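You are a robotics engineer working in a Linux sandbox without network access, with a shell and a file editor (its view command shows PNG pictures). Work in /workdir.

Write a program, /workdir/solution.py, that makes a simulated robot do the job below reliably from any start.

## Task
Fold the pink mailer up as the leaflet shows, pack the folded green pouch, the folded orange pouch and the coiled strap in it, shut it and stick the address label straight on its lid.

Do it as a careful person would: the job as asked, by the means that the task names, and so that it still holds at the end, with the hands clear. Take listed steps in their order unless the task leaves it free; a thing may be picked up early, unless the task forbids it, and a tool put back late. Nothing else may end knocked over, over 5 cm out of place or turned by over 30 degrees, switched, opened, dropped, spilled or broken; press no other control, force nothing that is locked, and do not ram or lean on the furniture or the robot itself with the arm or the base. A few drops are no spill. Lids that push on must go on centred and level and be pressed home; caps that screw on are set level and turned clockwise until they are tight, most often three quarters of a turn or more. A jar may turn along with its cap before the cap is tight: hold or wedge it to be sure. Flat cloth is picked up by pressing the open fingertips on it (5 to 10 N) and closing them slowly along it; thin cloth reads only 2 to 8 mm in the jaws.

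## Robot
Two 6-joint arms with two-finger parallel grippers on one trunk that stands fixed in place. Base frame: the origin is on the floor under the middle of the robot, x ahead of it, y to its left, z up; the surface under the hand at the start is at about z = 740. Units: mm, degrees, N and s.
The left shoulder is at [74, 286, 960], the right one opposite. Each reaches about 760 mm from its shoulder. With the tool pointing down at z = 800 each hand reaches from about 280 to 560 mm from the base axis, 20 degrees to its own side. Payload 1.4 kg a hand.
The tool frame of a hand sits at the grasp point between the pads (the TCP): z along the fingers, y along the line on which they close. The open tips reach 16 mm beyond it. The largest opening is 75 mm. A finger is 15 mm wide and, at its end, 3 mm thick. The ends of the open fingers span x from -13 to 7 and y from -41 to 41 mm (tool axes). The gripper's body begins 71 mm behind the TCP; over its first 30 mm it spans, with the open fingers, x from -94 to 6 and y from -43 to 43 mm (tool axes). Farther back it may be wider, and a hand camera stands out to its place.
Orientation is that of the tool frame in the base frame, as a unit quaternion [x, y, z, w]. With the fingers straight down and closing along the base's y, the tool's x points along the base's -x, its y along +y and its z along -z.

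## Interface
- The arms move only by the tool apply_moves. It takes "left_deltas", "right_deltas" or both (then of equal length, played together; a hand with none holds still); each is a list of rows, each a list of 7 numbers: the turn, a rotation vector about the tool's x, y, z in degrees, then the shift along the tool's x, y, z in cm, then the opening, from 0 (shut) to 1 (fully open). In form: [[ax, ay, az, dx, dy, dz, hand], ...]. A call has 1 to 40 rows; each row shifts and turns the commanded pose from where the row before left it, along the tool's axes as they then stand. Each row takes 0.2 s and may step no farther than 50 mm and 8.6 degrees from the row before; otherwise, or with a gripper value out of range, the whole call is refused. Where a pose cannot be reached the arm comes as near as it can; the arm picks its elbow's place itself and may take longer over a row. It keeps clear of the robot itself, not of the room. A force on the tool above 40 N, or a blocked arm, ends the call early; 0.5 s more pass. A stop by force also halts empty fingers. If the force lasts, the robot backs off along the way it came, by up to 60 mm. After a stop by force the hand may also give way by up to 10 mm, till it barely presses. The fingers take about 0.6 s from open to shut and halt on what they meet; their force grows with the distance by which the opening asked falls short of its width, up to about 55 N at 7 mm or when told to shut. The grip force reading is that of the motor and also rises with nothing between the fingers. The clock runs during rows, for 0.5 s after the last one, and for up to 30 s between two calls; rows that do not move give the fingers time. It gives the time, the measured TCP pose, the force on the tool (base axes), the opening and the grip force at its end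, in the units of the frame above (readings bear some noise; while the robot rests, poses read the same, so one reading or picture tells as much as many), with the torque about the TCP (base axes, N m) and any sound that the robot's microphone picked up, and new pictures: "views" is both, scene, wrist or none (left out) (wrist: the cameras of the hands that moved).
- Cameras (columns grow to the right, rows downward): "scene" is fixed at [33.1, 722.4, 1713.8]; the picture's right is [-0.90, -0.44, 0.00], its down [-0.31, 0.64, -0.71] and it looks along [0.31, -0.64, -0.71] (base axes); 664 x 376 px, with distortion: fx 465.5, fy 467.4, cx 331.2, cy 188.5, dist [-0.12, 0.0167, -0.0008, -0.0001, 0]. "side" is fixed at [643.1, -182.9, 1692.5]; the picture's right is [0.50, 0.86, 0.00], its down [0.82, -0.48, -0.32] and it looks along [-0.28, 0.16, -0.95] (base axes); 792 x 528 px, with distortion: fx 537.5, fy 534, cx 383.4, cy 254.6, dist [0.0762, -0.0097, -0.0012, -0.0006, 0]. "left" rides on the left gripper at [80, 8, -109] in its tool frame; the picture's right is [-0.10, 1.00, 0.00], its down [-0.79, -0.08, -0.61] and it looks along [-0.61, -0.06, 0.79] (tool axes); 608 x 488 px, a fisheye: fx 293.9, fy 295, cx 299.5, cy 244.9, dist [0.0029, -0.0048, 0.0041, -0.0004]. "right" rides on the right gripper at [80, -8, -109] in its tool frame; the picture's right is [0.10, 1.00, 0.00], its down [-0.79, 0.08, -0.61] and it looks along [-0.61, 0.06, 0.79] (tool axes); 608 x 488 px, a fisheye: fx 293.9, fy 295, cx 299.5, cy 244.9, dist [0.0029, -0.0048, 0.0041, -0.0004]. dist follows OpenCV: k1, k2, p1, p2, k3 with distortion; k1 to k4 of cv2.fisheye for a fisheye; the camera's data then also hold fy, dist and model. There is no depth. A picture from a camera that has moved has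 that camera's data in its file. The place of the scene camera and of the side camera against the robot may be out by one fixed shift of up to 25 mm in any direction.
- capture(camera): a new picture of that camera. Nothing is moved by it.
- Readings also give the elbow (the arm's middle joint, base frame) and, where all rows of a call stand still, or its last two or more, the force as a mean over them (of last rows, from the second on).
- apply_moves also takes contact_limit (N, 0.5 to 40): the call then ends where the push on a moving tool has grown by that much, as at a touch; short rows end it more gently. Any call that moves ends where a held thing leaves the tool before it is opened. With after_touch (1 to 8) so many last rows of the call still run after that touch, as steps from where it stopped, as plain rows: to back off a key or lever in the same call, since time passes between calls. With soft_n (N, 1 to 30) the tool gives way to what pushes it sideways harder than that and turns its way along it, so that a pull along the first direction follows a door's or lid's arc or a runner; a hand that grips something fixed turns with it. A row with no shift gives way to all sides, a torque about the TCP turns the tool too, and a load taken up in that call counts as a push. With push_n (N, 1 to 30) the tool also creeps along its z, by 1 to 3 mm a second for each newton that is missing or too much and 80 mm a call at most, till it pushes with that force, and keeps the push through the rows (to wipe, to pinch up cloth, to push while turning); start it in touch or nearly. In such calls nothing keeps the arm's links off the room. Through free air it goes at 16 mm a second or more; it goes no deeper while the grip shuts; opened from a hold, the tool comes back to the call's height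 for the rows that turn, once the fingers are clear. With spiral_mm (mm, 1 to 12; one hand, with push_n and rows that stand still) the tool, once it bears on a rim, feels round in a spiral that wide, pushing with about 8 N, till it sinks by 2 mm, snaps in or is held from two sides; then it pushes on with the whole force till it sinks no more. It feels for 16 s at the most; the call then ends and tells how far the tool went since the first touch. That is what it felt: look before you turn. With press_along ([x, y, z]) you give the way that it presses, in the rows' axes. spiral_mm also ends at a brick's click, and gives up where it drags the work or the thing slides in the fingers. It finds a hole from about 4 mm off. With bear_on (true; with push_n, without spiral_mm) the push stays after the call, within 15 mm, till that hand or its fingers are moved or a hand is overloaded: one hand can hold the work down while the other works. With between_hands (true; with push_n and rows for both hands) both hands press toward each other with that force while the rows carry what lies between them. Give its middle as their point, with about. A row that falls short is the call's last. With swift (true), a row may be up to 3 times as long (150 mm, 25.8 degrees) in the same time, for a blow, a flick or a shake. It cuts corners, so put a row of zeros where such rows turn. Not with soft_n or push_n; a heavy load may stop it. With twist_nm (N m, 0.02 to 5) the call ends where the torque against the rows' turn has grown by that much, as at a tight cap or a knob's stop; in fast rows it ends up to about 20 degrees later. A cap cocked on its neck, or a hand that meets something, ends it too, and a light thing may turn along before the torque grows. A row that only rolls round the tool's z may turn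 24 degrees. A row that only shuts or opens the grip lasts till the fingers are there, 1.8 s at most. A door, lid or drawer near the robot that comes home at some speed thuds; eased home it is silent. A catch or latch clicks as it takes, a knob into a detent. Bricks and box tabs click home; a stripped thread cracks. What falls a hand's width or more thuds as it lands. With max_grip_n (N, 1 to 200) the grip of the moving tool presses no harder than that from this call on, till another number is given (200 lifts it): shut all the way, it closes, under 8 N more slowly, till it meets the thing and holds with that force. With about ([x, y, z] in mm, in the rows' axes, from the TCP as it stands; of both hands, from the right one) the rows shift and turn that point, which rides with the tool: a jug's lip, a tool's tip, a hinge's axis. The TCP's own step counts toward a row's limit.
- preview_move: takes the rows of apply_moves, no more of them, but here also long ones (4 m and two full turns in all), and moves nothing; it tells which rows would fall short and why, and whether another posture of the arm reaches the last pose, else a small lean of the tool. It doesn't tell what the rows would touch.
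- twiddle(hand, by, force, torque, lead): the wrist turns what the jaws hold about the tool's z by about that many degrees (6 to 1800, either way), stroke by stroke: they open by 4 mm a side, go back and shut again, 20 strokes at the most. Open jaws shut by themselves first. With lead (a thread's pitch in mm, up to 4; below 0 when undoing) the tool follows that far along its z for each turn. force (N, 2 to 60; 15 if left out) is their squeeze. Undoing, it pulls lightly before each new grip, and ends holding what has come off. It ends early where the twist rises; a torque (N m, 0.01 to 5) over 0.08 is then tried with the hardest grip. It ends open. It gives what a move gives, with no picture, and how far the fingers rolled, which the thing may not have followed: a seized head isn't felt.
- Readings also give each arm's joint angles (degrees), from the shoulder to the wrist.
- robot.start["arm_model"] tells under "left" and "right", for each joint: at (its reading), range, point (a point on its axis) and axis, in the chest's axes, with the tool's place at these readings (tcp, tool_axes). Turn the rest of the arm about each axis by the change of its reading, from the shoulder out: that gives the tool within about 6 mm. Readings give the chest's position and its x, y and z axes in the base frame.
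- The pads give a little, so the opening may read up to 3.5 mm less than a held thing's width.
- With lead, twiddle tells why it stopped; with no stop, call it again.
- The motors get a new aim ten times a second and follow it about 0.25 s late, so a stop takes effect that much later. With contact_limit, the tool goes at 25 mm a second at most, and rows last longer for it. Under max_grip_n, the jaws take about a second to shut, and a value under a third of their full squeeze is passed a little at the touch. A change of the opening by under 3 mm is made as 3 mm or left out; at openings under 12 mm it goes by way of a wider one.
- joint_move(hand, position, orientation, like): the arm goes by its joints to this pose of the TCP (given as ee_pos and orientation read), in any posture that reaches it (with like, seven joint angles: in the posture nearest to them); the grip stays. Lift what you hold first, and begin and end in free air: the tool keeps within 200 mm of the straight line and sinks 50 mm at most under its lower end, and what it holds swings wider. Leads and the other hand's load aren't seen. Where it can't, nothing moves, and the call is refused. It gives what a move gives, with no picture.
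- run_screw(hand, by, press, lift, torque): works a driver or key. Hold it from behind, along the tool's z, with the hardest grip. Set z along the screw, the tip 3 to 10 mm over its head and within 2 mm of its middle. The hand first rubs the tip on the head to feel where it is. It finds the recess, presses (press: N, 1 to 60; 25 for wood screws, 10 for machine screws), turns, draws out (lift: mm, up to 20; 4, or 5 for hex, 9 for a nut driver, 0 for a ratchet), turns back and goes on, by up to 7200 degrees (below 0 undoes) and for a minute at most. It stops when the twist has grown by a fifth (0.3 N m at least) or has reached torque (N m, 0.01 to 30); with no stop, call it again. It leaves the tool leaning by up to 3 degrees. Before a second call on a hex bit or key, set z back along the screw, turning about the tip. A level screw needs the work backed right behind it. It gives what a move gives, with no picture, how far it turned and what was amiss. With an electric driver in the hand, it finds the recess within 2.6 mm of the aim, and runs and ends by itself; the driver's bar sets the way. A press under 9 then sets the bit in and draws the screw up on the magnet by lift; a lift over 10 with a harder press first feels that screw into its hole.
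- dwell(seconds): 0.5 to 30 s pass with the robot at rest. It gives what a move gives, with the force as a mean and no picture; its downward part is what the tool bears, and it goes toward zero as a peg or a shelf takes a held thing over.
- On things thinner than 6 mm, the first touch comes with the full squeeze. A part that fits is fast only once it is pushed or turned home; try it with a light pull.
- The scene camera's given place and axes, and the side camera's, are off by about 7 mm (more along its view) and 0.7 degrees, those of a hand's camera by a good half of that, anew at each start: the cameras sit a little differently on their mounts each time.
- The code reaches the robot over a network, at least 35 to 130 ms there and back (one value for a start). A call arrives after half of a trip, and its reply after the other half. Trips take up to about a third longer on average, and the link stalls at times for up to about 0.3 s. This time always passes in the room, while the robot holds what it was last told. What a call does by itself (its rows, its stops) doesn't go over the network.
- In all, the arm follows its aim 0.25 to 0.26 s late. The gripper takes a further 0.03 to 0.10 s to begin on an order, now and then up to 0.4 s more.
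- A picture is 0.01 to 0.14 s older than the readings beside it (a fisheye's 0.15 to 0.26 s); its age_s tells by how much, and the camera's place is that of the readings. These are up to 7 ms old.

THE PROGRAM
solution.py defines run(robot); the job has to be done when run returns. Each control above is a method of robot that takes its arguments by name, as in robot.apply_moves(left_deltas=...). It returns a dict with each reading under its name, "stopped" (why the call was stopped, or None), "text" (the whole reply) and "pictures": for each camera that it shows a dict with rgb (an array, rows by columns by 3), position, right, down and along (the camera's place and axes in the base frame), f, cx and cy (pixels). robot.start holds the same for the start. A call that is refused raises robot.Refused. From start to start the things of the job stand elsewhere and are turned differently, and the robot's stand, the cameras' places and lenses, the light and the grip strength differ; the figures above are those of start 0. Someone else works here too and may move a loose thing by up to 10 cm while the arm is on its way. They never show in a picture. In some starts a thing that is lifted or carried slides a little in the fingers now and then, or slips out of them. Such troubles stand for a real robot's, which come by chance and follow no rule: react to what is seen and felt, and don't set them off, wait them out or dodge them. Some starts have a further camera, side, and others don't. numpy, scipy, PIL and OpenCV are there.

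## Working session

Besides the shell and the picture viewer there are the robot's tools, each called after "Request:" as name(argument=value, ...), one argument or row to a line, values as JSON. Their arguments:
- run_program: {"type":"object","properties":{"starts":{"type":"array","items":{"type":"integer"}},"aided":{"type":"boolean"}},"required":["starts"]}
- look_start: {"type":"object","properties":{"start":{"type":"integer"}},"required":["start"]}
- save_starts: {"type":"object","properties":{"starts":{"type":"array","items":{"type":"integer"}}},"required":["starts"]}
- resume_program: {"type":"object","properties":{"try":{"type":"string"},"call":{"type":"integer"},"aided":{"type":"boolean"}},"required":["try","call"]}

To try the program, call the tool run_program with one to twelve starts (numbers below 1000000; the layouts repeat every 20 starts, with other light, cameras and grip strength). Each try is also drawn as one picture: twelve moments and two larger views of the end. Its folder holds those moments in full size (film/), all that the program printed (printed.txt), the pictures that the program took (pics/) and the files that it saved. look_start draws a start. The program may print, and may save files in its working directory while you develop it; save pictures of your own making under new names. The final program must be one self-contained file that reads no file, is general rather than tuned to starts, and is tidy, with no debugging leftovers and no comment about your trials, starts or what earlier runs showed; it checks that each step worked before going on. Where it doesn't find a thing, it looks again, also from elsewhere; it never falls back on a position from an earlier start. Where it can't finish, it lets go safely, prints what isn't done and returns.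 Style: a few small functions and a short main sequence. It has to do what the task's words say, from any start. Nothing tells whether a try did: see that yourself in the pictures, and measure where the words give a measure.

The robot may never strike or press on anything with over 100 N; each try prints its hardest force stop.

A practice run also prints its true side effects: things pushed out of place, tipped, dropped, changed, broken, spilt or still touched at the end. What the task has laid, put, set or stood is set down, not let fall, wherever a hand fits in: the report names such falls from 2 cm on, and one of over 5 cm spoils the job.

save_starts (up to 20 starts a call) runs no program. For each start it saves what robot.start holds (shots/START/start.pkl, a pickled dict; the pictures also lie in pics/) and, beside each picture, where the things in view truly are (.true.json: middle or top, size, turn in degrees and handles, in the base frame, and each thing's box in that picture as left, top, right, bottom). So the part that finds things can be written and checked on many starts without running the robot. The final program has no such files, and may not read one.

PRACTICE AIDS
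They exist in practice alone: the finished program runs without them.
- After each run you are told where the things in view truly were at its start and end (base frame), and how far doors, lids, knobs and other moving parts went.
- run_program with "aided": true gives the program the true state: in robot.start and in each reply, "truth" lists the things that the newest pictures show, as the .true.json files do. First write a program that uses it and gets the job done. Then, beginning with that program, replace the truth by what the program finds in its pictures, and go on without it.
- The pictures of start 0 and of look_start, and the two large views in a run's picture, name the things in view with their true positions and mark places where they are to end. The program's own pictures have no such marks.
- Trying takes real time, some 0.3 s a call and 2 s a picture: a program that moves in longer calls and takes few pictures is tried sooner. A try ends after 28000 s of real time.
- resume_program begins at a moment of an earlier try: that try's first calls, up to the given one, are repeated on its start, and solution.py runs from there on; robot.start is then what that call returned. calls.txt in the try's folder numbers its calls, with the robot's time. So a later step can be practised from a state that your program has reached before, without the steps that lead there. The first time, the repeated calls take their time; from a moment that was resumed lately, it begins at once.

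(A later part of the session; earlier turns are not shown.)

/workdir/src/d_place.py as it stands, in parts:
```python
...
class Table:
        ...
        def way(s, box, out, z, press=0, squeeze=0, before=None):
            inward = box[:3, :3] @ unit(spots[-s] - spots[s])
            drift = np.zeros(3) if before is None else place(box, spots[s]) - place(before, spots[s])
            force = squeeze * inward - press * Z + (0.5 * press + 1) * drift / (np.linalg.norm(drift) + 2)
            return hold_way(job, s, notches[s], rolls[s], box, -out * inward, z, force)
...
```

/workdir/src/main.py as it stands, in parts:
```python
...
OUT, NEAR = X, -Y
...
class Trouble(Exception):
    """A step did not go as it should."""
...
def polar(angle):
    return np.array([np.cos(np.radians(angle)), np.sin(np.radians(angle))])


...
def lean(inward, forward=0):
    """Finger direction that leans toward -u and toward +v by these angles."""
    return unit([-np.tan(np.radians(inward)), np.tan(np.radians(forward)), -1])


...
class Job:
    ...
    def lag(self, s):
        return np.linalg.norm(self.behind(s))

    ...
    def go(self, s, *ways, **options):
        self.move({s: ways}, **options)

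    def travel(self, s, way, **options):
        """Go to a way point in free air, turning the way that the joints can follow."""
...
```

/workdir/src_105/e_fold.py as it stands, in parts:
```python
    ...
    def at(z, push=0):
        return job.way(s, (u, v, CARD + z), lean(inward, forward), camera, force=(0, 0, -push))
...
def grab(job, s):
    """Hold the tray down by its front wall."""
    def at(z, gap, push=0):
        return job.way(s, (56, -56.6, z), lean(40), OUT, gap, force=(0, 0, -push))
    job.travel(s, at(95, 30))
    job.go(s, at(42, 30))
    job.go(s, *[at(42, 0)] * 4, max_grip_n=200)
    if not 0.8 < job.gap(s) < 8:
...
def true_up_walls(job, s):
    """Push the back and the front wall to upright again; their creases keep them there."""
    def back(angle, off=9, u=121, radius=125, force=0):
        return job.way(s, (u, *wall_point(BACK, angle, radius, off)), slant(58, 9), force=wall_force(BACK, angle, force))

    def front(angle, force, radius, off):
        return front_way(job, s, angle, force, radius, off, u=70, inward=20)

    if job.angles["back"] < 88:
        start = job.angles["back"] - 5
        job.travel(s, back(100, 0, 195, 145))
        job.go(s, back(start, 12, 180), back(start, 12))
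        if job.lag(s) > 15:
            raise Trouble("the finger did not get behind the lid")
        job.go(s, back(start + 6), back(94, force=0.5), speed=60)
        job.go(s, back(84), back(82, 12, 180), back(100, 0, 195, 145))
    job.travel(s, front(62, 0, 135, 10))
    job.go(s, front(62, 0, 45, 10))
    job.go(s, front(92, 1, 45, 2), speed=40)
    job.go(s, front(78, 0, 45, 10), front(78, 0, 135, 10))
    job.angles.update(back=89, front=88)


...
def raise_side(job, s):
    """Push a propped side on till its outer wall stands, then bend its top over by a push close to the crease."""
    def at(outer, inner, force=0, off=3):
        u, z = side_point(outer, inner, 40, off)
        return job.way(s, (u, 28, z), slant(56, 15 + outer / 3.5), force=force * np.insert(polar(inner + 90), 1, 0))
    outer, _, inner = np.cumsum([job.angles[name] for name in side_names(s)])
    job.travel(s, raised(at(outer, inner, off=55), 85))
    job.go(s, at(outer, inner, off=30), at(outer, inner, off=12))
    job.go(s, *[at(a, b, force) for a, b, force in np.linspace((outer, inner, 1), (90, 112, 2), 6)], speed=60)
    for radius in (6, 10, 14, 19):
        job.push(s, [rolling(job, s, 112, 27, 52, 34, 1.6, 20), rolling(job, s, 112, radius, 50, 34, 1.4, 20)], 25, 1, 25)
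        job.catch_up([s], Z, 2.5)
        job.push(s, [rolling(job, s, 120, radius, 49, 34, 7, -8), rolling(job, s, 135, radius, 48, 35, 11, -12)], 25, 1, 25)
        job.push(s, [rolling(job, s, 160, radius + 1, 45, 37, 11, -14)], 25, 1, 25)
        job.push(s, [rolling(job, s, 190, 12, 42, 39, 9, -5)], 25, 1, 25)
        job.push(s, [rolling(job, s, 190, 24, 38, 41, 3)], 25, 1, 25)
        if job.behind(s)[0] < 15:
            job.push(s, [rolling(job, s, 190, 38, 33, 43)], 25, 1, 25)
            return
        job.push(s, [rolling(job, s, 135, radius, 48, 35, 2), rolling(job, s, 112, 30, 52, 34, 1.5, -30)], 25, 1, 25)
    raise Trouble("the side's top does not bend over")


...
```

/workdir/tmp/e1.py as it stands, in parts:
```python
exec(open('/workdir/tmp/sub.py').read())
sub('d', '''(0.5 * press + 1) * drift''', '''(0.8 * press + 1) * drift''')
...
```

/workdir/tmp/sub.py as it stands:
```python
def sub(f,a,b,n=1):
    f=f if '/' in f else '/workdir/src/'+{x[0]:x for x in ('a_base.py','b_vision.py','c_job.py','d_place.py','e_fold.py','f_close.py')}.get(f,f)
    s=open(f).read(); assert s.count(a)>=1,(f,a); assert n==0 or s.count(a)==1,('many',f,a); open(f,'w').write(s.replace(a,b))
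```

```bash
cd /workdir; cat > tmp/tu.py <<'EOF'
import sys,glob,re
for R in sys.argv[1:]:
  for d in sorted(glob.glob(f'/workdir/runs/{R}_start*')):
    A={}; lines=open(d+'/trace.txt').read().split('\n'); prev=''; n=0
    for l in lines:
        m=re.match(r'\s*(\d+)\s+\d+\s+> (\S+)',l)
        if not m: continue
        who=m.group(2).split(':')[0]
        if who=='true_up_walls' and prev!=who: b0=(A.get('back'),A.get('front'))
        before=dict(A)
        A.update({k:float(v) for k,v in re.findall(r'(\w+)=(-?[\d.]+)',l.split('|')[-1])})
        n=n+1 if who==prev else 0
        if who=='raise_side' and n==2:
            s=l.split('|')[1].strip()[0].upper()
            print(d[-11:],m.group(1),s,'start',b0,'before',[before.get(k,0) for k in ('back','lid',s+'wing','front')],'after',[A.get(k,0) for k in ('back',s+'wing',s+'out')],re.search(r'e\[[^]]*\]',l).group(0),re.search(r'F\[[^]]*\]',l).group(0))
        prev=who
EOF
python tmp/tu.py 099 105 | sed 's/\.0//g; s/_start/_/'
```

```text
099_48 355 L start (69, 81) before [88, 1, 1, 90] after [88, 1, 90.4] e[ 0 -4 -2] F[-1 -1 -2]
099_48 361 R start (69, 81) before [88, 1, 0, 89] after [88, 0, 0.1] e[ 4 -7 -3] F[-1 -0 22]
099_48 399 R start (88, 89) before [88, 0, 0, 90] after [88, 0, 90.4] e[-1 -5 -1] F[ 2 -1 1]
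099_48 404 R start (88, 89) before [88, 0, 0, 90] after [88, 0, 89.9] e[ 5 -12 -9] F[-0 0 6]
099_55 361 L start (69, 80) before [89, 1, 1, 89] after [89, 1, 90.4] e[-1 -2 -4] F[-1 1 -0]
099_55 367 R start (69, 80) before [89, 1, 0, 89] after [89, 0, 0] e[ 6 -4 -2] F[ 1 -1 25]
099_55 406 R start (88, 89) before [88, 0, 0, 90] after [88, 0, 90.3] e[-3 -3 -2] F[ 2 -1 1]
099_55 411 R start (88, 89) before [88, 0, 0, 90] after [88, 0, 90.3] e[ 4 -5 -10] F[-2 2 8]
099_61 315 L start (68, 78) before [88, 1, 1, 87] after [86, 1, 90.4] e[ 2 -3 0] F[-2 -1 0]
099_61 321 R start (68, 78) before [86, 1, 0, 86] after [86, 0, 0] e[ 3 -5 -2] F[-0 -0 21]
099_61 359 R start (88, 88) before [88, 0, 0, 90] after [88, 0, 90.4] e[-1 -4 -3] F[1 1 1]
099_61 367 R start (88, 88) before [88, 0, 0, 90] after [88, 0, 90.8] e[14 -2 2] F[13 -7 18]
099_62 338 L start (70, 73) before [88, 1, 1, 82] after [88, 1, 90.4] e[ 0 -8 -2] F[-1 0 0]
099_62 344 R start (70, 73) before [88, 1, 0, 82] after [88, 0, 0] e[ 5 -5 -3] F[-0 -1 23]
099_62 382 R start (88, 88) before [88, 1, 0, 90] after [88, 0, 90.4] e[-0 -4 -2] F[1 2 0]
099_62 390 R start (88, 88) before [88, 1, 0, 90] after [88, 0, 90.8] e[17 2 4] F[11 -8 19]
099_63 367 L start (70, 78) before [88, 1, 1, 86] after [88, 1, 90.4] e[ 2 -4 -3] F[-2 2 0]
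099_63 373 R start (70, 78) before [88, 1, 0, 86] after [88, 0, 0.1] e[ 4 -6 -4] F[ 1 1 23]
099_63 411 R start (88, 88) before [88, 0, 0, 90] after [88, 0, 90.4] e[-3 -3 -1] F[ 1 2 -1]
099_63 417 R start (88, 88) before [88, 0, 0, 90] after [88, 0, 88.5] e[ 6 -7 -13] F[-2 1 6]
099_66 348 L start (72, 76) before [92, 0, 1, 84] after [92, 2, 67] e[-40 24 -10] F[-11  5 -2]
099_66 400 R start (90, 89) before [90, 0, 0, 90] after [90, 0, 90.4] e[-1 -3 -3] F[ 1 1 -1]
099_66 408 R start (90, 89) before [90, 0, 0, 90] after [90, 0, 90.8] e[15 1 1] F[ 7 -4 15]
099_69 358 L start (70, 80) before [88, 1, 1, 90] after [86, 1, 90.4] e[ 0 -4 -2] F[-1 2 0]
099_69 363 R start (70, 80) before [86, 1, 0, 90] after [86, 0, 0] e[ 3 -6 -5] F[-0 0 22]
099_69 401 R start (88, 88) before [88, 1, 0, 90] after [88, 0, 90.4] e[-3 -5 -1] F[ 0 2 -0]
099_69 407 R start (88, 88) before [88, 1, 0, 90] after [88, 0, 88.4] e[ 5 -5 -9] F[0 4 5]
099_72 319 L start (73, 77) before [91, 0, 1, 87] after [91, 1, 90.4] e[ 0 -4 -2] F[-2 -0 -0]
099_72 325 R start (73, 77) before [91, 0, 0, 87] after [91, 0, 0] e[ 5 -6 -2] F[ 0 -1 23]
099_72 363 R start (91, 88) before [91, 0, 0, 90] after [91, 0, 90.4] e[-2 -4 -2] F[ 1 1 -0]
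099_72 369 R start (91, 88) before [91, 0, 0, 90] after [91, 0, 89.7] e[ 4 -7 -11] F[0 2 6]
099_73 344 L start (71, 79) before [89, 1, 1, 88] after [88, 1, 90] e[ 4 -6 -4] F[-0 -0 -1]
099_73 352 R start (71, 79) before [88, 1, 0, 88] after [88, 0, 0] e[ 3 -2 -2] F[ 1 -1 23]
099_73 391 R start (88, 88) before [88, 0, 0, 90] after [88, 0, 90.4] e[-1 -3 -2] F[2 1 1]
099_73 399 R start (88, 88) before [88, 0, 0, 90] after [88, 0, 89.1] e[ 6 -2 -7] F[1 1 9]
099_74 376 L start (68, 80) before [88, 1, 1, 88] after [86, 1, 90.3] e[ 1 -3 -1] F[-2 1 0]
099_74 384 R start (68, 80) before [86, 1, 0, 86] after [86, 0, 0] e[ 3 -3 -4] F[ 0 -1 23]
099_74 429 R start (88, 88) before [88, 1, 0, 90] after [88, 0, 90.4] e[-0 -3 -4] F[ 3 -1 0]
099_74 435 R start (88, 88) before [88, 1, 0, 90] after [88, 0, 89] e[ 7 -1 -8] F[-0 1 8]
099_76 342 L start (73, 82) before [92, 0, 1, 90] after [88, 9, 67.9] e[-39 21 -14] F[-10  4  0]
099_76 353 R start (73, 82) before [80, 0, 0, 89] after [81, 0, 0.5] e[11 -2 -2] F[ 1 -1 23]
099_76 401 R start (88, 89) before [88, 0, 0, 91] after [88, 0, 90.4] e[-2 -4 -2] F[1 1 1]
099_76 407 R start (88, 89) before [88, 0, 0, 91] after [88, 0, 89.8] e[ 4 -9 -10] F[-1 0 9]
105_83 381 L start (69, 79) before [88, 1, 1, 88] after [88, 1, 90.4] e[ 4 -4 -3] F[-1 -0 0]
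105_83 387 R start (69, 79) before [88, 1, 1, 88] after [88, 1, 0] e[ 7 -5 -4] F[-1 -1 23]
105_83 426 R start (88, 88) before [88, 0, 1, 90] after [88, 1, 90.4] e[-1 -3 -2] F[2 2 0]
105_83 434 R start (88, 88) before [88, 0, 1, 90] after [88, 1, 90.8] e[12 -3 -2] F[ 5 -3 14]
105_84 346 L start (68, 80) before [88, 1, 1, 88] after [88, 1, 90.4] e[ 2 0 -2] F[-3 -1 2]
105_84 353 R start (68, 80) before [88, 1, 0, 88] after [88, 0, 0] e[ 4 -9 -5] F[ 0 0 22]
105_84 391 R start (88, 88) before [88, 1, 0, 90] after [88, 0, 90.3] e[-2 -5 0] F[ 2 4 -1]
105_84 398 R start (88, 88) before [88, 1, 0, 90] after [88, 0, 89.7] e[ 4 -10 -10] F[-0 -1 8]
105_85 344 L start (69, 78) before [88, 1, 1, 87] after [86, 1, 88.1] e[ 2 -7 1] F[-1 -2 -0]
105_85 411 R start (89, 88) before [89, -1, 0, 90] after [89, 0, 90.4] e[-2 -4 -4] F[ 1 0 -2]
105_85 419 R start (89, 88) before [89, -1, 0, 90] after [89, 0, 89.5] e[ 7 -5 -12] F[-1 2 4]
105_86 394 L start (71, 78) before [91, 1, 1, 87] after [91, 1, 90.4] e[ 2 -3 -2] F[-1 2 -0]
105_86 401 R start (71, 78) before [91, 1, 0, 87] after [91, 0, 0] e[ 5 -3 -3] F[-2 -0 22]
105_86 439 R start (90, 88) before [90, 0, 0, 90] after [90, 0, 40.9] e[-2 0 1] F[ 2 2 -1]
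105_86 446 R start (90, 88) before [90, 0, 0, 90] after [90, 0, 89.6] e[ 8 -2 -7] F[-2 2 7]
105_87 335 L start (69, 79) before [88, 1, 1, 88] after [87, 1, 90.4] e[ 2 -3 -1] F[-2 0 0]
105_87 341 R start (69, 79) before [87, 1, 0, 88] after [87, 0, 0.1] e[ 5 -6 -2] F[-1 -1 23]
105_87 379 R start (88, 88) before [88, 1, 0, 89] after [88, 0, 90.4] e[-3 -6 -2] F[1 1 0]
105_87 385 R start (88, 88) before [88, 1, 0, 89] after [88, 0, 89.3] e[ 5 -9 -10] F[-0 1 6]
105_90 354 L start (71, 82) before [90, 0, 1, 90] after [90, 1, 90.4] e[-1 -2 -4] F[-2 -1 0]
105_90 361 R start (71, 82) before [90, 0, 0, 89] after [90, 0, 0] e[ 4 -4 -2] F[-1 -0 21]
105_90 402 R start (90, 89) before [90, 0, 0, 90] after [90, 0, 89.5] e[-2 -2 -1] F[ 0 -0 1]
105_90 408 R start (90, 89) before [90, 0, 0, 90] after [90, 0, 88.5] e[ 6 -8 -11] F[-0 1 6]
105_91 375 L start (72, 82) before [90, 0, 1, 90] after [89, 1, 90.4] e[-0 -2 0] F[-1 2 -1]
105_91 383 R start (72, 82) before [89, 0, 0, 88] after [89, 0, 0.1] e[ 3 -5 -2] F[-1 -2 22]
105_91 422 R start (88, 88) before [88, 0, 0, 90] after [88, 0, 90.4] e[-2 -5 -3] F[ 2 -2 1]
105_91 427 R start (88, 88) before [88, 0, 0, 90] after [88, 0, 89] e[ 4 -7 -11] F[-1 2 7]
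105_93 330 L start (68, 79) before [87, 1, 1, 89] after [86, 1, 90.3] e[ 1 -3 -2] F[-2 -2 1]
105_93 336 R start (68, 79) before [86, 1, 0, 89] after [86, 0, 0.1] e[ 2 -2 -2] F[-1 -1 22]
105_93 375 R start (88, 88) before [88, 1, 0, 90] after [88, 0, 90.4] e[-3 -2 -3] F[ 2 0 -0]
105_93 382 R start (88, 88) before [88, 1, 0, 90] after [88, 0, 88.5] e[ 6 -6 -13] F[-1 3 3]
105_97 354 L start (72, 76) before [92, 1, 1, 85] after [92, 2, 67.1] e[-40 23 -11] F[-12  2  1]
105_97 362 R start (72, 76) before [92, 1, 0, 84] after [92, 0, 0.7] e[11 -1 -2] F[-0 0 25]
105_98 334 L start (69, 79) before [88, 1, 1, 88] after [88, 1, 90.4] e[ 1 -5 -0] F[-2 -0 1]
105_98 340 R start (69, 79) before [88, 1, 0, 88] after [88, 0, 0] e[ 8 -5 -3] F[-1 0 23]
105_98 378 R start (88, 88) before [88, 1, 0, 89] after [88, 0, 90.4] e[-3 -2 2] F[ 1 4 -1]
105_98 385 R start (88, 88) before [88, 1, 0, 89] after [88, 0, 90.2] e[ 4 -10 -9] F[-0 0 8]
105_99 398 L start (72, 83) before [92, 0, 1, 92] after [92, 1, 90.4] e[ 1 -3 -5] F[-1 -0 0]
105_99 405 R start (72, 83) before [92, 0, 0, 92] after [92, 0, 0] e[ 3 -2 -2] F[-0 -0 22]
105_99 443 R start (91, 91) before [91, 0, 0, 91] after [91, 0, 90.3] e[-4 -2 -1] F[1 1 0]
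```

```bash
cd /workdir; python - <<'EOF'
exec(open('/workdir/tmp/sub.py').read())
sub('e','''    def at(z, gap, push=0):
        return job.way(s, (56, -56.6, z), lean(40), OUT, gap, force=(0, 0, -push))
    job.travel(s, at(95, 30))
    job.go(s, at(42, 30))
''','''    def at(z, gap, push=0, out=0):
        return job.way(s, (56, -56.6 - out, z), lean(40), OUT, gap + min(out, 10), force=(0, 0, -push))
    leaning = max(55 * polar(job.angles["front"])[0], 0)
    job.travel(s, at(95, 30, out=leaning))
    job.go(s, at(42, 30, out=leaning))
''')
sub('e','''    if job.angles["back"] < 88:
        start''','''    if "wing in the way" in job.done:
        job.done.remove("wing in the way")
        job.travel(s, back(104, 0, 195, 145))
        job.go(s, back(104, 0), back(84, 0), back(104, 0), back(104, 0, 195, 145), speed=70)
    elif job.angles["back"] < 86:
        start''')
sub('e','back(94, force=0.5)','back(91.5, force=0.5)')
sub('e','''6)], speed=60)
    for radius in (6, 10, 14, 19):''','''6)], speed=60)
    if job.lag(s) > 25:
        job.done.add("wing in the way")
        raise Trouble("the side is stuck half way up")
    for radius in (6, 10, 14, 19):''')
EOF
grep -n "def true_up_walls" -A28 src/e_fold.py | head -5; sh src/build.sh dev; cat src/build.sh
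```

```text
311:def true_up_walls(job, s):
312-    """Push the back and the front wall to upright again; their creases keep them there."""
313-    def back(angle, off=9, u=121, radius=125, force=0):
314-        return job.way(s, (u, *wall_point(BACK, angle, radius, off)), slant(58, 9), force=wall_force(BACK, angle, force))
315-
#!/bin/sh
# build.sh [dev|exp [RESUME [STOP]]] -> solution.py
cd /workdir/src; cat a_base.py b_vision.py c_job.py d_place.py e_fold.py f_close.py > main.py
if [ -n "$1" ]; then (cat main.py; echo; echo "RESUME = ${2:-None}; STOP = '$3'"; [ "$1" = exp ] && cat exp.py; cat devtail.py) > ../solution.py; else cp main.py ../solution.py; fi
```

Request:
resume_program(
  try="105_start97",
  call=280,
  aided=true,
)

```text
start 97: the program ran to its end; ended at 1000 s after 319 calls; force stops 0; side effects: none; picture: runs/108_start97/film.png
truly, at the start (base frame, mm): pink mailer middle [432.0, 53.0, 741.0], turned -83.0 degrees; folded green pouch middle [533.0, -237.0, 749.0], turned -147.0 degrees; pink mailer inside top [436.0, 53.0, 743.0], turned -83.0 degrees; folded orange pouch middle [525.0, -388.0, 749.0], turned -115.0 degrees; coiled strap middle [322.0, -145.0, 749.0], turned -45.0 degrees; address label middle [642.0, 353.0, 815.0], turned -117.0 degrees; pink mailer right front ear middle [361.0, -74.0, 741.0], turned to -0.0 degrees (shut 90.0, open 0.0); pink mailer right inner wall middle [455.0, -139.0, 741.0], turned to 0.0 degrees (shut 90.0, open 0.0); pink mailer left front ear middle [332.0, 159.0, 741.0], turned to -0.0 degrees (shut 90.0, open 0.0); pink mailer right wall top middle [451.0, -106.0, 741.0], turned to 0.0 degrees (shut 90.0, open 0.0); pink mailer right outer wall middle [447.0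, -73.0, 741.0], turned to -0.0 degrees (shut 90.0, open 0.0); pink mailer front wall middle [346.0, 42.0, 741.0], turned to 0.0 degrees (shut 90.0, open 0.0); pink mailer left outer wall middle [416.0, 178.0, 741.0], turned to -0.0 degrees (shut 90.0, open 0.0); pink mailer left wall top middle [412.0, 212.0, 741.0], turned to 0.0 degrees (shut 90.0, open 0.0); pink mailer left inner wall middle [408.0, 245.0, 741.0], turned to 0.0 degrees (shut 90.0, open 0.0); pink mailer right back ear middle [531.0, -53.0, 741.0], turned to 0.0 degrees (shut 90.0, open 0.0)
truly, at the end (base frame, mm): pink mailer middle [416.0, -24.0, 741.0], turned -94.0 degrees; folded green pouch middle [426.0, -6.0, 752.0], turned -95.0 degrees; pink mailer inside top [420.0, -24.0, 743.0], turned -94.0 degrees; folded orange pouch middle [421.0, -7.0, 770.0], turned 84.0 degrees; coiled strap middle [419.0, -77.0, 752.0], turned 137.0 degrees; address label middle [413.0, -40.0, 802.0], turned -92.0 degrees; pink mailer left wall top middle [423.0, 69.0, 803.0], turned to 88.8 degrees (shut 90.0, open 0.0); pink mailer right wall top middle [409.0, -116.0, 803.0], turned to 86.7 degrees (shut 90.0, open 0.0); pink mailer left front ear middle [391.0, 71.0, 771.0], turned to 89.5 degrees (shut 90.0, open 0.0); pink mailer left outer wall middle [423.0, 72.0, 772.0], turned to 89.5 degrees (shut 90.0, open 0.0); pink mailer right outer wall middle [408.0, -120.0, 772.0], turned to 89.6 degrees (shut 90.0, open 0.0); pink mailer left lid wing middle [423.0, 59.0, 778.0], turned to 93.4 degrees (shut 90.0, open 0.0); pink mailer right lid wing middle [410.0, -108.0, 778.0], turned to 89.7 degrees (shut 90.0, open 0.0); pink mailer left inner wall middle [422.0, 65.0, 773.0], turned to 90.6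 degrees (shut 90.0, open 0.0); pink mailer right front ear middle [377.0, -114.0, 771.0], turned to 89.5 degrees (shut 90.0, open 0.0); pink mailer right back ear middle [439.0, -119.0, 770.0], turned to 89.5 degrees (shut 90.0, open 0.0)
truly, parts that move: pink mailer right front ear turns from 90 (shut) to 0 (open) degrees: -0 at the start, -19.8 to 151.3 on the way, 89.5 at the end; pink mailer right inner wall turns from 90 (shut) to 0 (open) degrees: 0 at the start, 0 to 104.7 on the way, 92.7 at the end; pink mailer left front ear turns from 90 (shut) to 0 (open) degrees: -0 at the start, -19.8 to 149.5 on the way, 89.5 at the end; pink mailer right wall top turns from 90 (shut) to 0 (open) degrees: 0 at the start, -0.1 to 98.9 on the way, 86.7 at the end; pink mailer right outer wall turns from 90 (shut) to 0 (open) degrees: -0 at the start, -0.1 to 90.8 on the way, 89.6 at the end; pink mailer front wall turns from 90 (shut) to 0 (open) degrees: 0 at the start, 0 to 143.5 on the way, 89.2 at the end; pink mailer left outer wall turns from 90 (shut) to 0 (open) degrees: -0 at the start, -0.1 to 91.2 on the way, 89.5 at the end; pink mailer left wall top turns from 90 (shut) to 0 (open) degrees: 0 at the start, 0 to 96.1 on the way, 88.8 at the end
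The mailer is folded, packed, shut and labelled.
```

```bash
cd /workdir; W=170 bash tmp/lg.sh 108 280 97 | head -60; python tmp/tu.py 108 | sed 's/\.0//g; s/_start/_/'; sh src/build.sh; python -m pyflakes solution.py 2>&1 | head; python -c "import ast;ast.parse(open('solution.py').read())"; sed -n 1,130p src/a_base.py; cp -r src src_108
```

```text
== 97
280 446 DRAG -> (406,-5,-90) err(-17,2,2) front=82 back=80 Rinn=11 Rfe=86 Rbe=86[81] Linn=11[8] Lfe=-5 Lbe=-21
289 457 FOLD_EARS -1 -> (408,-5,-89) err(-16,5,3) Lfe=-9
311 500 look (407,-6,-89) err(-15,3,3) front=83 back=72 Rfe=85 Linn=10 Lfe=86 Lbe=86
311 500 ROLL_SIDE -1
311 500 PROP_SIDE -1 -> (408,-5,-89) err(-16,4,3) Rbe=86 Lout=41 Linn=9
349 573 SEAT_SIDE -1
354 583 .. seat_side:1738 ['heard: click, click']
361 594 look (411,-8,-89) err(-17,4,4) front=91 back=92 Rbe=85
361 594 ROLL_SIDE 1
361 594 PROP_SIDE 1 -> (408,-11,-91) err(-14,1,2) Rout=41 Rinn=11
395 657 SEAT_SIDE 1
400 666 .. seat_side:1738 ['heard: click, click']
408 678 look (409,-9,-90) err(-14,1,2)
408 678 PACK_ITEM green pouch
414 687 picked green pouch 0.71 (414,-328,-154) err(-19,-9,2) (414,-328,-154) (14, 10, 0, 75) 45.6
427 703 look (409,-8,-92) err(-16,1,0)
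427 703 PACK_ITEM orange pouch
433 716 picked orange pouch 0.74 (538,-373,-113) err(-19,6,2) (538,-373,67) (14, 10, 0, 75) 45.6
445 733 look (410,-7,-92) err(-17,2,0)
445 733 PACK_ITEM strap
452 746 picked strap 0.74 (335,-407,-141) err(16,12,-135) (335,-407,119) (14, 0, 0, 75) 37.7
465 763 look (409,-8,-92) err(-16,2,0)
465 763 FOLD_WING -1
482 795 fit 187 0.67 (415,-11,-90)
482 795 look (415,-11,-90) err(-15,6,4) Lwing=80
482 795 FOLD_WING 1 -> (418,-7,-91) err(-17,3,-0) Rwing=80
500 828 CREASE_TUCK -> (421,-8,-92) err(-15,2,-0) tuck=61[55]
516 858 BEND_TUCK -> (426,-9,-93) err(-15,3,0) lid=2 tuck=88
532 884 CLOSE_WINGS
539 900 LOWER_LID -> (428,-12,-90) err(-12,6,4) lid=49[45] tuck=98[102] Rwing=94[90] Lwing=94[97]
557 927 look (417,-9,-93) err(-15,0,1) lid=87 tuck=90 Lwing=94
557 927 STICK_LABEL -> (417,-9,-93) err(-15,-1,1)
599 1000 look (417,-8,-93) err(-16,-1,1)
599 1000 END cpu 7 (417,-8,-93) err(-16,-1,1)

108_97 339 L start (71, 78) before [91, 0, 1, 85] after [91, 1, 90.4] e[ 2 -1 -0] F[-1 1 0]
108_97 347 R start (71, 78) before [91, 0, 0, 84] after [91, 0, 0.1] e[ 5 -8 -2] F[ 1 -1 25]
108_97 385 R start (89, 88) before [89, 0, 0, 89] after [89, 0, 90.3] e[-2 -4 -1] F[ 0 2 -1]
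108_97 393 R start (89, 88) before [89, 0, 0, 89] after [89, 0, 90.5] e[ 7 -4 -3] F[ 2 -1 9]
python3.13: No module named pyflakes
"""Fold the pink mailer, pack the pouches and the strap in it, shut it and label it.

Lengths are mm, angles degrees, forces N. The mailer's frame has its origin under the middle
of the base, u along the front wall to the right, v toward the lid and z up. Way points are
written for the right hand (side 1) and mirrored for the left one (side -1).
"""
import contextlib
import itertools
import re
from collections import namedtuple

import cv2
import numpy as np

TABLE = 740.0
CARD = 2.7
RIGHT, LEFT = 1, -1
FRONT, BACK = -1, 1
X, Y, Z = np.eye(3)
OUT, NEAR = X, -Y
TIP = np.array([0.0, 0.0, 16.0])

Way = namedtuple("Way", "pose gap load")
NO_LOAD = np.zeros(6)


class Trouble(Exception):
    """A step did not go as it should."""


# ---------------------------------------------------------------- geometry

def unit(v):
    return np.asarray(v, float) / np.linalg.norm(v)


def polar(angle):
    return np.array([np.cos(np.radians(angle)), np.sin(np.radians(angle))])


def rot(axis, angle):
    return cv2.Rodrigues(axis * np.radians(angle))[0]


def rotvec(R):
    sine = np.array([R[2, 1] - R[1, 2], R[0, 2] - R[2, 0], R[1, 0] - R[0, 1]]) / 2
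    if np.linalg.norm(sine) < 1e-3 and np.trace(R) > 0:
        return np.degrees(sine)
    return np.degrees(cv2.Rodrigues(np.ascontiguousarray(R))[0].ravel())


def pose(R=np.eye(3), p=(0, 0, 0)):
    T = np.eye(4)
    T[:3, :3], T[:3, 3] = R, p
    return T


def inv(T):
    return pose(T[:3, :3].T, -T[:3, :3].T @ T[:3, 3])


def place(T, points):
    return np.asarray(points, float) @ T[:3, :3].T + T[:3, 3]


def hinge(point, axis, angle):
    R = rot(axis, angle)
    return pose(R, point - R @ point)


def nudge(x):
    """The pose made of a shift x[:3] and a rotation vector x[3:6]."""
    return pose(rot(x[3:6], 1), x[:3])


def blend(A, B, t):
    R = A[:3, :3] @ rot(rotvec(A[:3, :3].T @ B[:3, :3]), t)
    return pose(R, A[:3, 3] * (1 - t) + B[:3, 3] * t)


def apart(A, B):
    """Distance and angle between two poses."""
    return np.linalg.norm(A[:3, 3] - B[:3, 3]), np.linalg.norm(rotvec(A[:3, :3].T @ B[:3, :3]))


def flat(x, y, yaw, z=TABLE):
    return pose(rot(Z, yaw), (x, y, z))


def yaw_of(T):
    return np.degrees(np.arctan2(T[1, 0], T[0, 0]))


def aim(along, camera):
    """Tool axes with the fingers along one direction and the camera's side toward another."""
    z = unit(along)
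    x = unit(camera - z * np.dot(camera, z))
    return np.column_stack([x, np.cross(z, x), z])


def lean(inward, forward=0):
    """Finger direction that leans toward -u and toward +v by these angles."""
    return unit([-np.tan(np.radians(inward)), np.tan(np.radians(forward)), -1])


def slant(angle, bearing):
    """Finger direction that leans by an angle, toward -u at bearing 0 and toward +v at 90."""
    c, s = polar(angle)
    return np.array([-s * polar(bearing)[0], s * polar(bearing)[1], -c])


def rectangle(u0, u1, v0, v1):
    return [(u0, v0), (u1, v0), (u1, v1), (u0, v1)]


def rim(corners, step, z=0.0):
    """Points all round a polygon."""
    corners = np.array(corners, float)
    points = np.vstack([np.linspace(a, b, int(np.linalg.norm(b - a) / step) + 1, endpoint=False)
                        for a, b in zip(corners, np.roll(corners, -1, 0))])
    return np.column_stack([points, np.full(len(points), z)])


def regress(errors, x, prior, sigma, tolerance):
    """One Gauss-Newton step that discounts errors beyond the tolerance."""
    now = errors(x)
    J = np.column_stack([(errors(x + step) - now) / 0.01 for step in np.eye(len(x)) * 0.01])
    change = np.zeros(len(x))
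    for widen in (4, 2, 1, 1, 1):
        weighted = J.T / (1 + ((now + J @ change) / (tolerance * widen)) ** 2) ** 2
```

```bash
cd /workdir; sed -i 's/back(91.5, force=0.5)/back(90.5, force=0.5)/' src/e_fold.py; sh src/build.sh; rm -rf src_108; cp -r src src_109; python -c "
import importlib.util as u; s=u.spec_from_file_location('s','solution.py'); m=u.module_from_spec(s); s.loader.exec_module(m); print(m.run)"; grep -c "" solution.py; grep -n "open(\|pickle\|truth" solution.py
```

```text
<function run at 0x7f440e137f60>
2169
```

Request:
run_program(
  starts=[100,101,102,103,104,105,106,107,108,109,110,111],
  aided=false,
)

```text
start 100: the program ran to its end; ended at 1050 s after 614 calls; force stops 0; side effects: none; picture: runs/109_start100/film.png
truly, at the start (base frame, mm): pink mailer middle [322.0, 18.0, 741.0], turned -101.0 degrees; folded green pouch middle [537.0, -334.0, 749.0], turned -61.0 degrees; pink mailer inside top [326.0, 17.0, 743.0], turned -101.0 degrees; folded orange pouch middle [294.0, -346.0, 749.0], turned -180.0 degrees; coiled strap middle [521.0, -231.0, 749.0], turned 83.0 degrees; address label middle [503.0, 215.0, 815.0], turned -86.0 degrees; pink mailer right inner wall middle [284.0, -172.0, 741.0], turned to 0.0 degrees (shut 90.0, open 0.0); pink mailer front wall middle [237.0, 35.0, 741.0], turned to 0.0 degrees (shut 90.0, open 0.0); pink mailer right wall top middle [291.0, -139.0, 741.0], turned to 0.0 degrees (shut 90.0, open 0.0); pink mailer left front ear middle [260.0, 150.0, 741.0], turned to -0.0 degrees (shut 90.0, open 0.0); pink mailer right back ear middle [383.0, -114.0, 741.0], turned to 0.0 degrees (shut 90.0, open 0.0); pink mailer right outer wall middle [297.0, -106.0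, 741.0], turned to -0.0 degrees (shut 90.0, open 0.0); pink mailer left outer wall middle [346.0, 142.0, 741.0], turned to -0.0 degrees (shut 90.0, open 0.0); pink mailer left wall top middle [353.0, 175.0, 741.0], turned to 0.0 degrees (shut 90.0, open 0.0); pink mailer right front ear middle [215.0, -81.0, 741.0], turned to -0.0 degrees (shut 90.0, open 0.0); pink mailer back wall middle [407.0, 1.0, 741.0], turned to -0.0 degrees (shut 90.0, open 0.0)
truly, at the end (base frame, mm): pink mailer middle [423.0, -145.0, 741.0], turned -91.0 degrees; folded green pouch middle [436.0, -124.0, 752.0], turned 90.0 degrees; pink mailer inside top [427.0, -145.0, 743.0], turned -91.0 degrees; folded orange pouch middle [430.0, -123.0, 770.0], turned -89.0 degrees; coiled strap middle [436.0, -202.0, 752.0], turned -111.0 degrees; address label middle [422.0, -166.0, 802.0], turned -92.0 degrees; pink mailer left wall top middle [425.0, -52.0, 803.0], turned to 84.0 degrees (shut 90.0, open 0.0); pink mailer right wall top middle [420.0, -238.0, 803.0], turned to 86.4 degrees (shut 90.0, open 0.0); pink mailer left outer wall middle [425.0, -49.0, 772.0], turned to 89.6 degrees (shut 90.0, open 0.0); pink mailer left front ear middle [393.0, -52.0, 771.0], turned to 89.5 degrees (shut 90.0, open 0.0); pink mailer left lid wing middle [425.0, -62.0, 778.0], turned to 94.5 degrees (shut 90.0, open 0.0); pink mailer left inner wall middle [425.0, -56.0, 773.0], turned to 95.3 degrees (shut 90.0, open 0.0); pink mailer right outer wall middle [420.0, -241.0, 772.0], turned to 89.6 degrees (shut 90.0, open 0.0); pink mailer right front ear middle [388.0, -237.0, 771.0], turned to 89.5 degrees (shut 90.0, open 0.0); pink mailer right lid wing middle [421.0, -228.0, 778.0], turned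 to 93.3 degrees (shut 90.0, open 0.0); pink mailer right inner wall middle [420.0, -234.0, 773.0], turned to 92.9 degrees (shut 90.0, open 0.0)
truly, parts that move: pink mailer right inner wall turns from 90 (shut) to 0 (open) degrees: 0 at the start, 0 to 108 on the way, 92.9 at the end; pink mailer front wall turns from 90 (shut) to 0 (open) degrees: 0 at the start, 0 to 148.3 on the way, 89.2 at the end; pink mailer right wall top turns from 90 (shut) to 0 (open) degrees: 0 at the start, 0 to 99.6 on the way, 86.4 at the end; pink mailer left front ear turns from 90 (shut) to 0 (open) degrees: -0 at the start, -33.6 to 153.2 on the way, 89.5 at the end; pink mailer right back ear turns from 90 (shut) to 0 (open) degrees: 0 at the start, -50.3 to 152.8 on the way, 89.5 at the end; pink mailer right outer wall turns from 90 (shut) to 0 (open) degrees: -0 at the start, -0.1 to 90.5 on the way, 89.6 at the end; pink mailer left outer wall turns from 90 (shut) to 0 (open) degrees: -0 at the start, -0.1 to 90.4 on the way, 89.6 at the end; pink mailer left wall top turns from 90 (shut) to 0 (open) degrees: 0 at the start, 0 to 98.9 on the way, 84 at the end
The mailer is folded, packed, shut and labelled.

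start 101: the program ran to its end; ended at 1042 s after 595 calls; force stops 1, the hardest at 40 N; side effects: none; picture: runs/109_start101/film.png
truly, at the start (base frame, mm): pink mailer middle [390.0, 30.0, 741.0], turned -79.0 degrees; folded green pouch middle [590.0, -368.0, 749.0], turned -75.0 degrees; pink mailer inside top [394.0, 31.0, 743.0], turned -79.0 degrees; folded orange pouch middle [447.0, -394.0, 749.0], turned 95.0 degrees; coiled strap middle [584.0, -140.0, 749.0], turned -96.0 degrees; address label middle [617.0, 230.0, 815.0], turned -74.0 degrees; pink mailer right inner wall middle [426.0, -160.0, 741.0], turned to 0.0 degrees (shut 90.0, open 0.0); pink mailer right front ear middle [328.0, -101.0, 741.0], turned to -0.0 degrees (shut 90.0, open 0.0); pink mailer right wall top middle [420.0, -127.0, 741.0], turned to 0.0 degrees (shut 90.0, open 0.0); pink mailer right outer wall middle [414.0, -94.0, 741.0], turned to -0.0 degrees (shut 90.0, open 0.0); pink mailer left inner wall middle [353.0, 220.0, 741.0], turned to 0.0 degrees (shut 90.0, open 0.0); pink mailer left wall top middle [359.0, 188.0, 741.0], turned to 0.0 degrees (shut 90.0, open 0.0); pink mailer right back ear middle [496.0, -69.0, 741.0], turned to 0.0 degrees (shut 90.0, open 0.0); pink mailer front wall middle [305.0, 14.0, 741.0], turned to 0.0 degrees (shut 90.0, open 0.0); pink mailer left outer wall middle [366.0, 154.0, 741.0], turned to -0.0 degrees (shut 90.0, open 0.0); pink mailer left front ear middle [283.0, 129.0, 741.0], turned to -0.0 degrees (shut 90.0, open 0.0)
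truly, at the end (base frame, mm): pink mailer middle [413.0, -52.0, 741.0], turned -90.0 degrees; folded green pouch middle [423.0, -34.0, 752.0], turned 90.0 degrees; folded orange pouch middle [419.0, -28.0, 770.0], turned -91.0 degrees; address label middle [411.0, -72.0, 802.0], turned -92.0 degrees; pink mailer right wall top middle [413.0, -145.0, 803.0], turned to 89.1 degrees (shut 90.0, open 0.0); pink mailer left wall top middle [413.0, 40.0, 803.0], turned to 88.9 degrees (shut 90.0, open 0.0); pink mailer right outer wall middle [413.0, -148.0, 772.0], turned to 89.5 degrees (shut 90.0, open 0.0); pink mailer left front ear middle [382.0, 41.0, 771.0], turned to 89.5 degrees (shut 90.0, open 0.0); pink mailer left outer wall middle [413.0, 44.0, 772.0], turned to 89.5 degrees (shut 90.0, open 0.0); pink mailer right lid wing middle [413.0, -135.0, 778.0], turned to 93.3 degrees (shut 90.0, open 0.0); pink mailer right front ear middle [381.0, -145.0, 771.0], turned to 89.5 degrees (shut 90.0, open 0.0); pink mailer right inner wall middle [413.0, -141.0, 773.0], turned to 90.2 degrees (shut 90.0, open 0.0); pink mailer left lid wing middle [414.0, 31.0, 778.0], turned to 94.1 degrees (shut 90.0, open 0.0); pink mailer left inner wall middle [413.0, 37.0, 773.0], turned to 90.4 degrees (shut 90.0, open 0.0); pink mailer lid middle [413.0, -52.0, 800.0], turned to 91.2 degrees (shut 90.0, open 0.0); pink mailer front wall middle [356.0, -52.0, 772.0], turned to 89.2 degrees (shut 90.0, open 0.0)
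truly, parts that move: pink mailer right inner wall turns from 90 (shut) to 0 (open) degrees: 0 at the start, 0 to 108.1 on the way, 90.2 at the end; pink mailer right front ear turns from 90 (shut) to 0 (open) degrees: -0 at the start, -27.1 to 157.6 on the way, 89.5 at the end; pink mailer right wall top turns from 90 (shut) to 0 (open) degrees: 0 at the start, 0 to 99.6 on the way, 89.1 at the end; pink mailer right outer wall turns from 90 (shut) to 0 (open) degrees: -0 at the start, -0.1 to 90.5 on the way, 89.5 at the end; pink mailer left inner wall turns from 90 (shut) to 0 (open) degrees: 0 at the start, 0 to 110.7 on the way, 90.4 at the end; pink mailer left wall top turns from 90 (shut) to 0 (open) degrees: 0 at the start, 0 to 98 on the way, 88.9 at the end; pink mailer right back ear turns from 90 (shut) to 0 (open) degrees: 0 at the start, -34.7 to 146.9 on the way, 89.5 at the end; pink mailer front wall turns from 90 (shut) to 0 (open) degrees: 0 at the start, 0 to 146.1 on the way, 89.2 at the end
roll a side over: stopped in row 4 (right hand): the force on the tool passed its limit at 40 N (the readings are from after the stop); the commanded pose is now the measured one
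The mailer is folded, packed, shut and labelled.

start 102: the program ran to its end; ended at 995 s after 579 calls; force stops 0; side effects: none; picture: runs/109_start102/film.png
truly, at the start (base frame, mm): pink mailer middle [386.0, 62.0, 741.0], turned -87.0 degrees; folded green pouch middle [393.0, -261.0, 749.0], turned -82.0 degrees; pink mailer inside top [390.0, 62.0, 743.0], turned -87.0 degrees; folded orange pouch middle [282.0, -381.0, 749.0], turned -125.0 degrees; coiled strap middle [514.0, -123.0, 749.0], turned 172.0 degrees; address label middle [563.0, 319.0, 815.0], turned -85.0 degrees; pink mailer front wall middle [299.0, 57.0, 741.0], turned to 0.0 degrees (shut 90.0, open 0.0); pink mailer left front ear middle [294.0, 175.0, 741.0], turned to -0.0 degrees (shut 90.0, open 0.0); pink mailer right inner wall middle [396.0, -131.0, 741.0], turned to 0.0 degrees (shut 90.0, open 0.0); pink mailer left outer wall middle [379.0, 188.0, 741.0], turned to -0.0 degrees (shut 90.0, open 0.0); pink mailer right wall top middle [394.0, -98.0, 741.0], turned to 0.0 degrees (shut 90.0, open 0.0); pink mailer right front ear middle [306.0, -60.0, 741.0], turned to -0.0 degrees (shut 90.0, open 0.0); pink mailer left wall top middle [377.0, 222.0, 741.0], turned to 0.0 degrees (shut 90.0, open 0.0); pink mailer back wall middle [473.0, 67.0, 741.0], turned to -0.0 degrees (shut 90.0, open 0.0); pink mailer right outer wall middle [392.0, -64.0, 741.0], turned to -0.0 degrees (shut 90.0, open 0.0); pink mailer left back ear middle [465.0, 184.0, 741.0], turned to 0.0 degrees (shut 90.0, open 0.0)
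truly, at the end (base frame, mm): pink mailer middle [404.0, -27.0, 741.0], turned -91.0 degrees; folded green pouch middle [415.0, -9.0, 752.0], turned 90.0 degrees; pink mailer inside top [408.0, -27.0, 743.0], turned -91.0 degrees; folded orange pouch middle [413.0, -3.0, 770.0], turned 89.0 degrees; coiled strap middle [414.0, -83.0, 752.0], turned -41.0 degrees; address label middle [408.0, -47.0, 802.0], turned -91.0 degrees; pink mailer left wall top middle [407.0, 66.0, 803.0], turned to 83.5 degrees (shut 90.0, open 0.0); pink mailer right wall top middle [402.0, -119.0, 803.0], turned to 84.5 degrees (shut 90.0, open 0.0); pink mailer left front ear middle [375.0, 67.0, 771.0], turned to 89.5 degrees (shut 90.0, open 0.0); pink mailer left outer wall middle [407.0, 69.0, 772.0], turned to 89.6 degrees (shut 90.0, open 0.0); pink mailer right outer wall middle [402.0, -123.0, 772.0], turned to 89.6 degrees (shut 90.0, open 0.0); pink mailer left lid wing middle [407.0, 55.0, 778.0], turned to 95.7 degrees (shut 90.0, open 0.0); pink mailer left inner wall middle [407.0, 62.0, 773.0], turned to 95.8 degrees (shut 90.0, open 0.0); pink mailer right lid wing middle [403.0, -110.0, 778.0], turned to 93.0 degrees (shut 90.0, open 0.0); pink mailer right front ear middle [370.0, -119.0, 771.0], turned to 89.5 degrees (shut 90.0, open 0.0); pink mailer right inner wall middle [402.0, -116.0, 773.0], turned to 94.8 degrees (shut 90.0, open 0.0)
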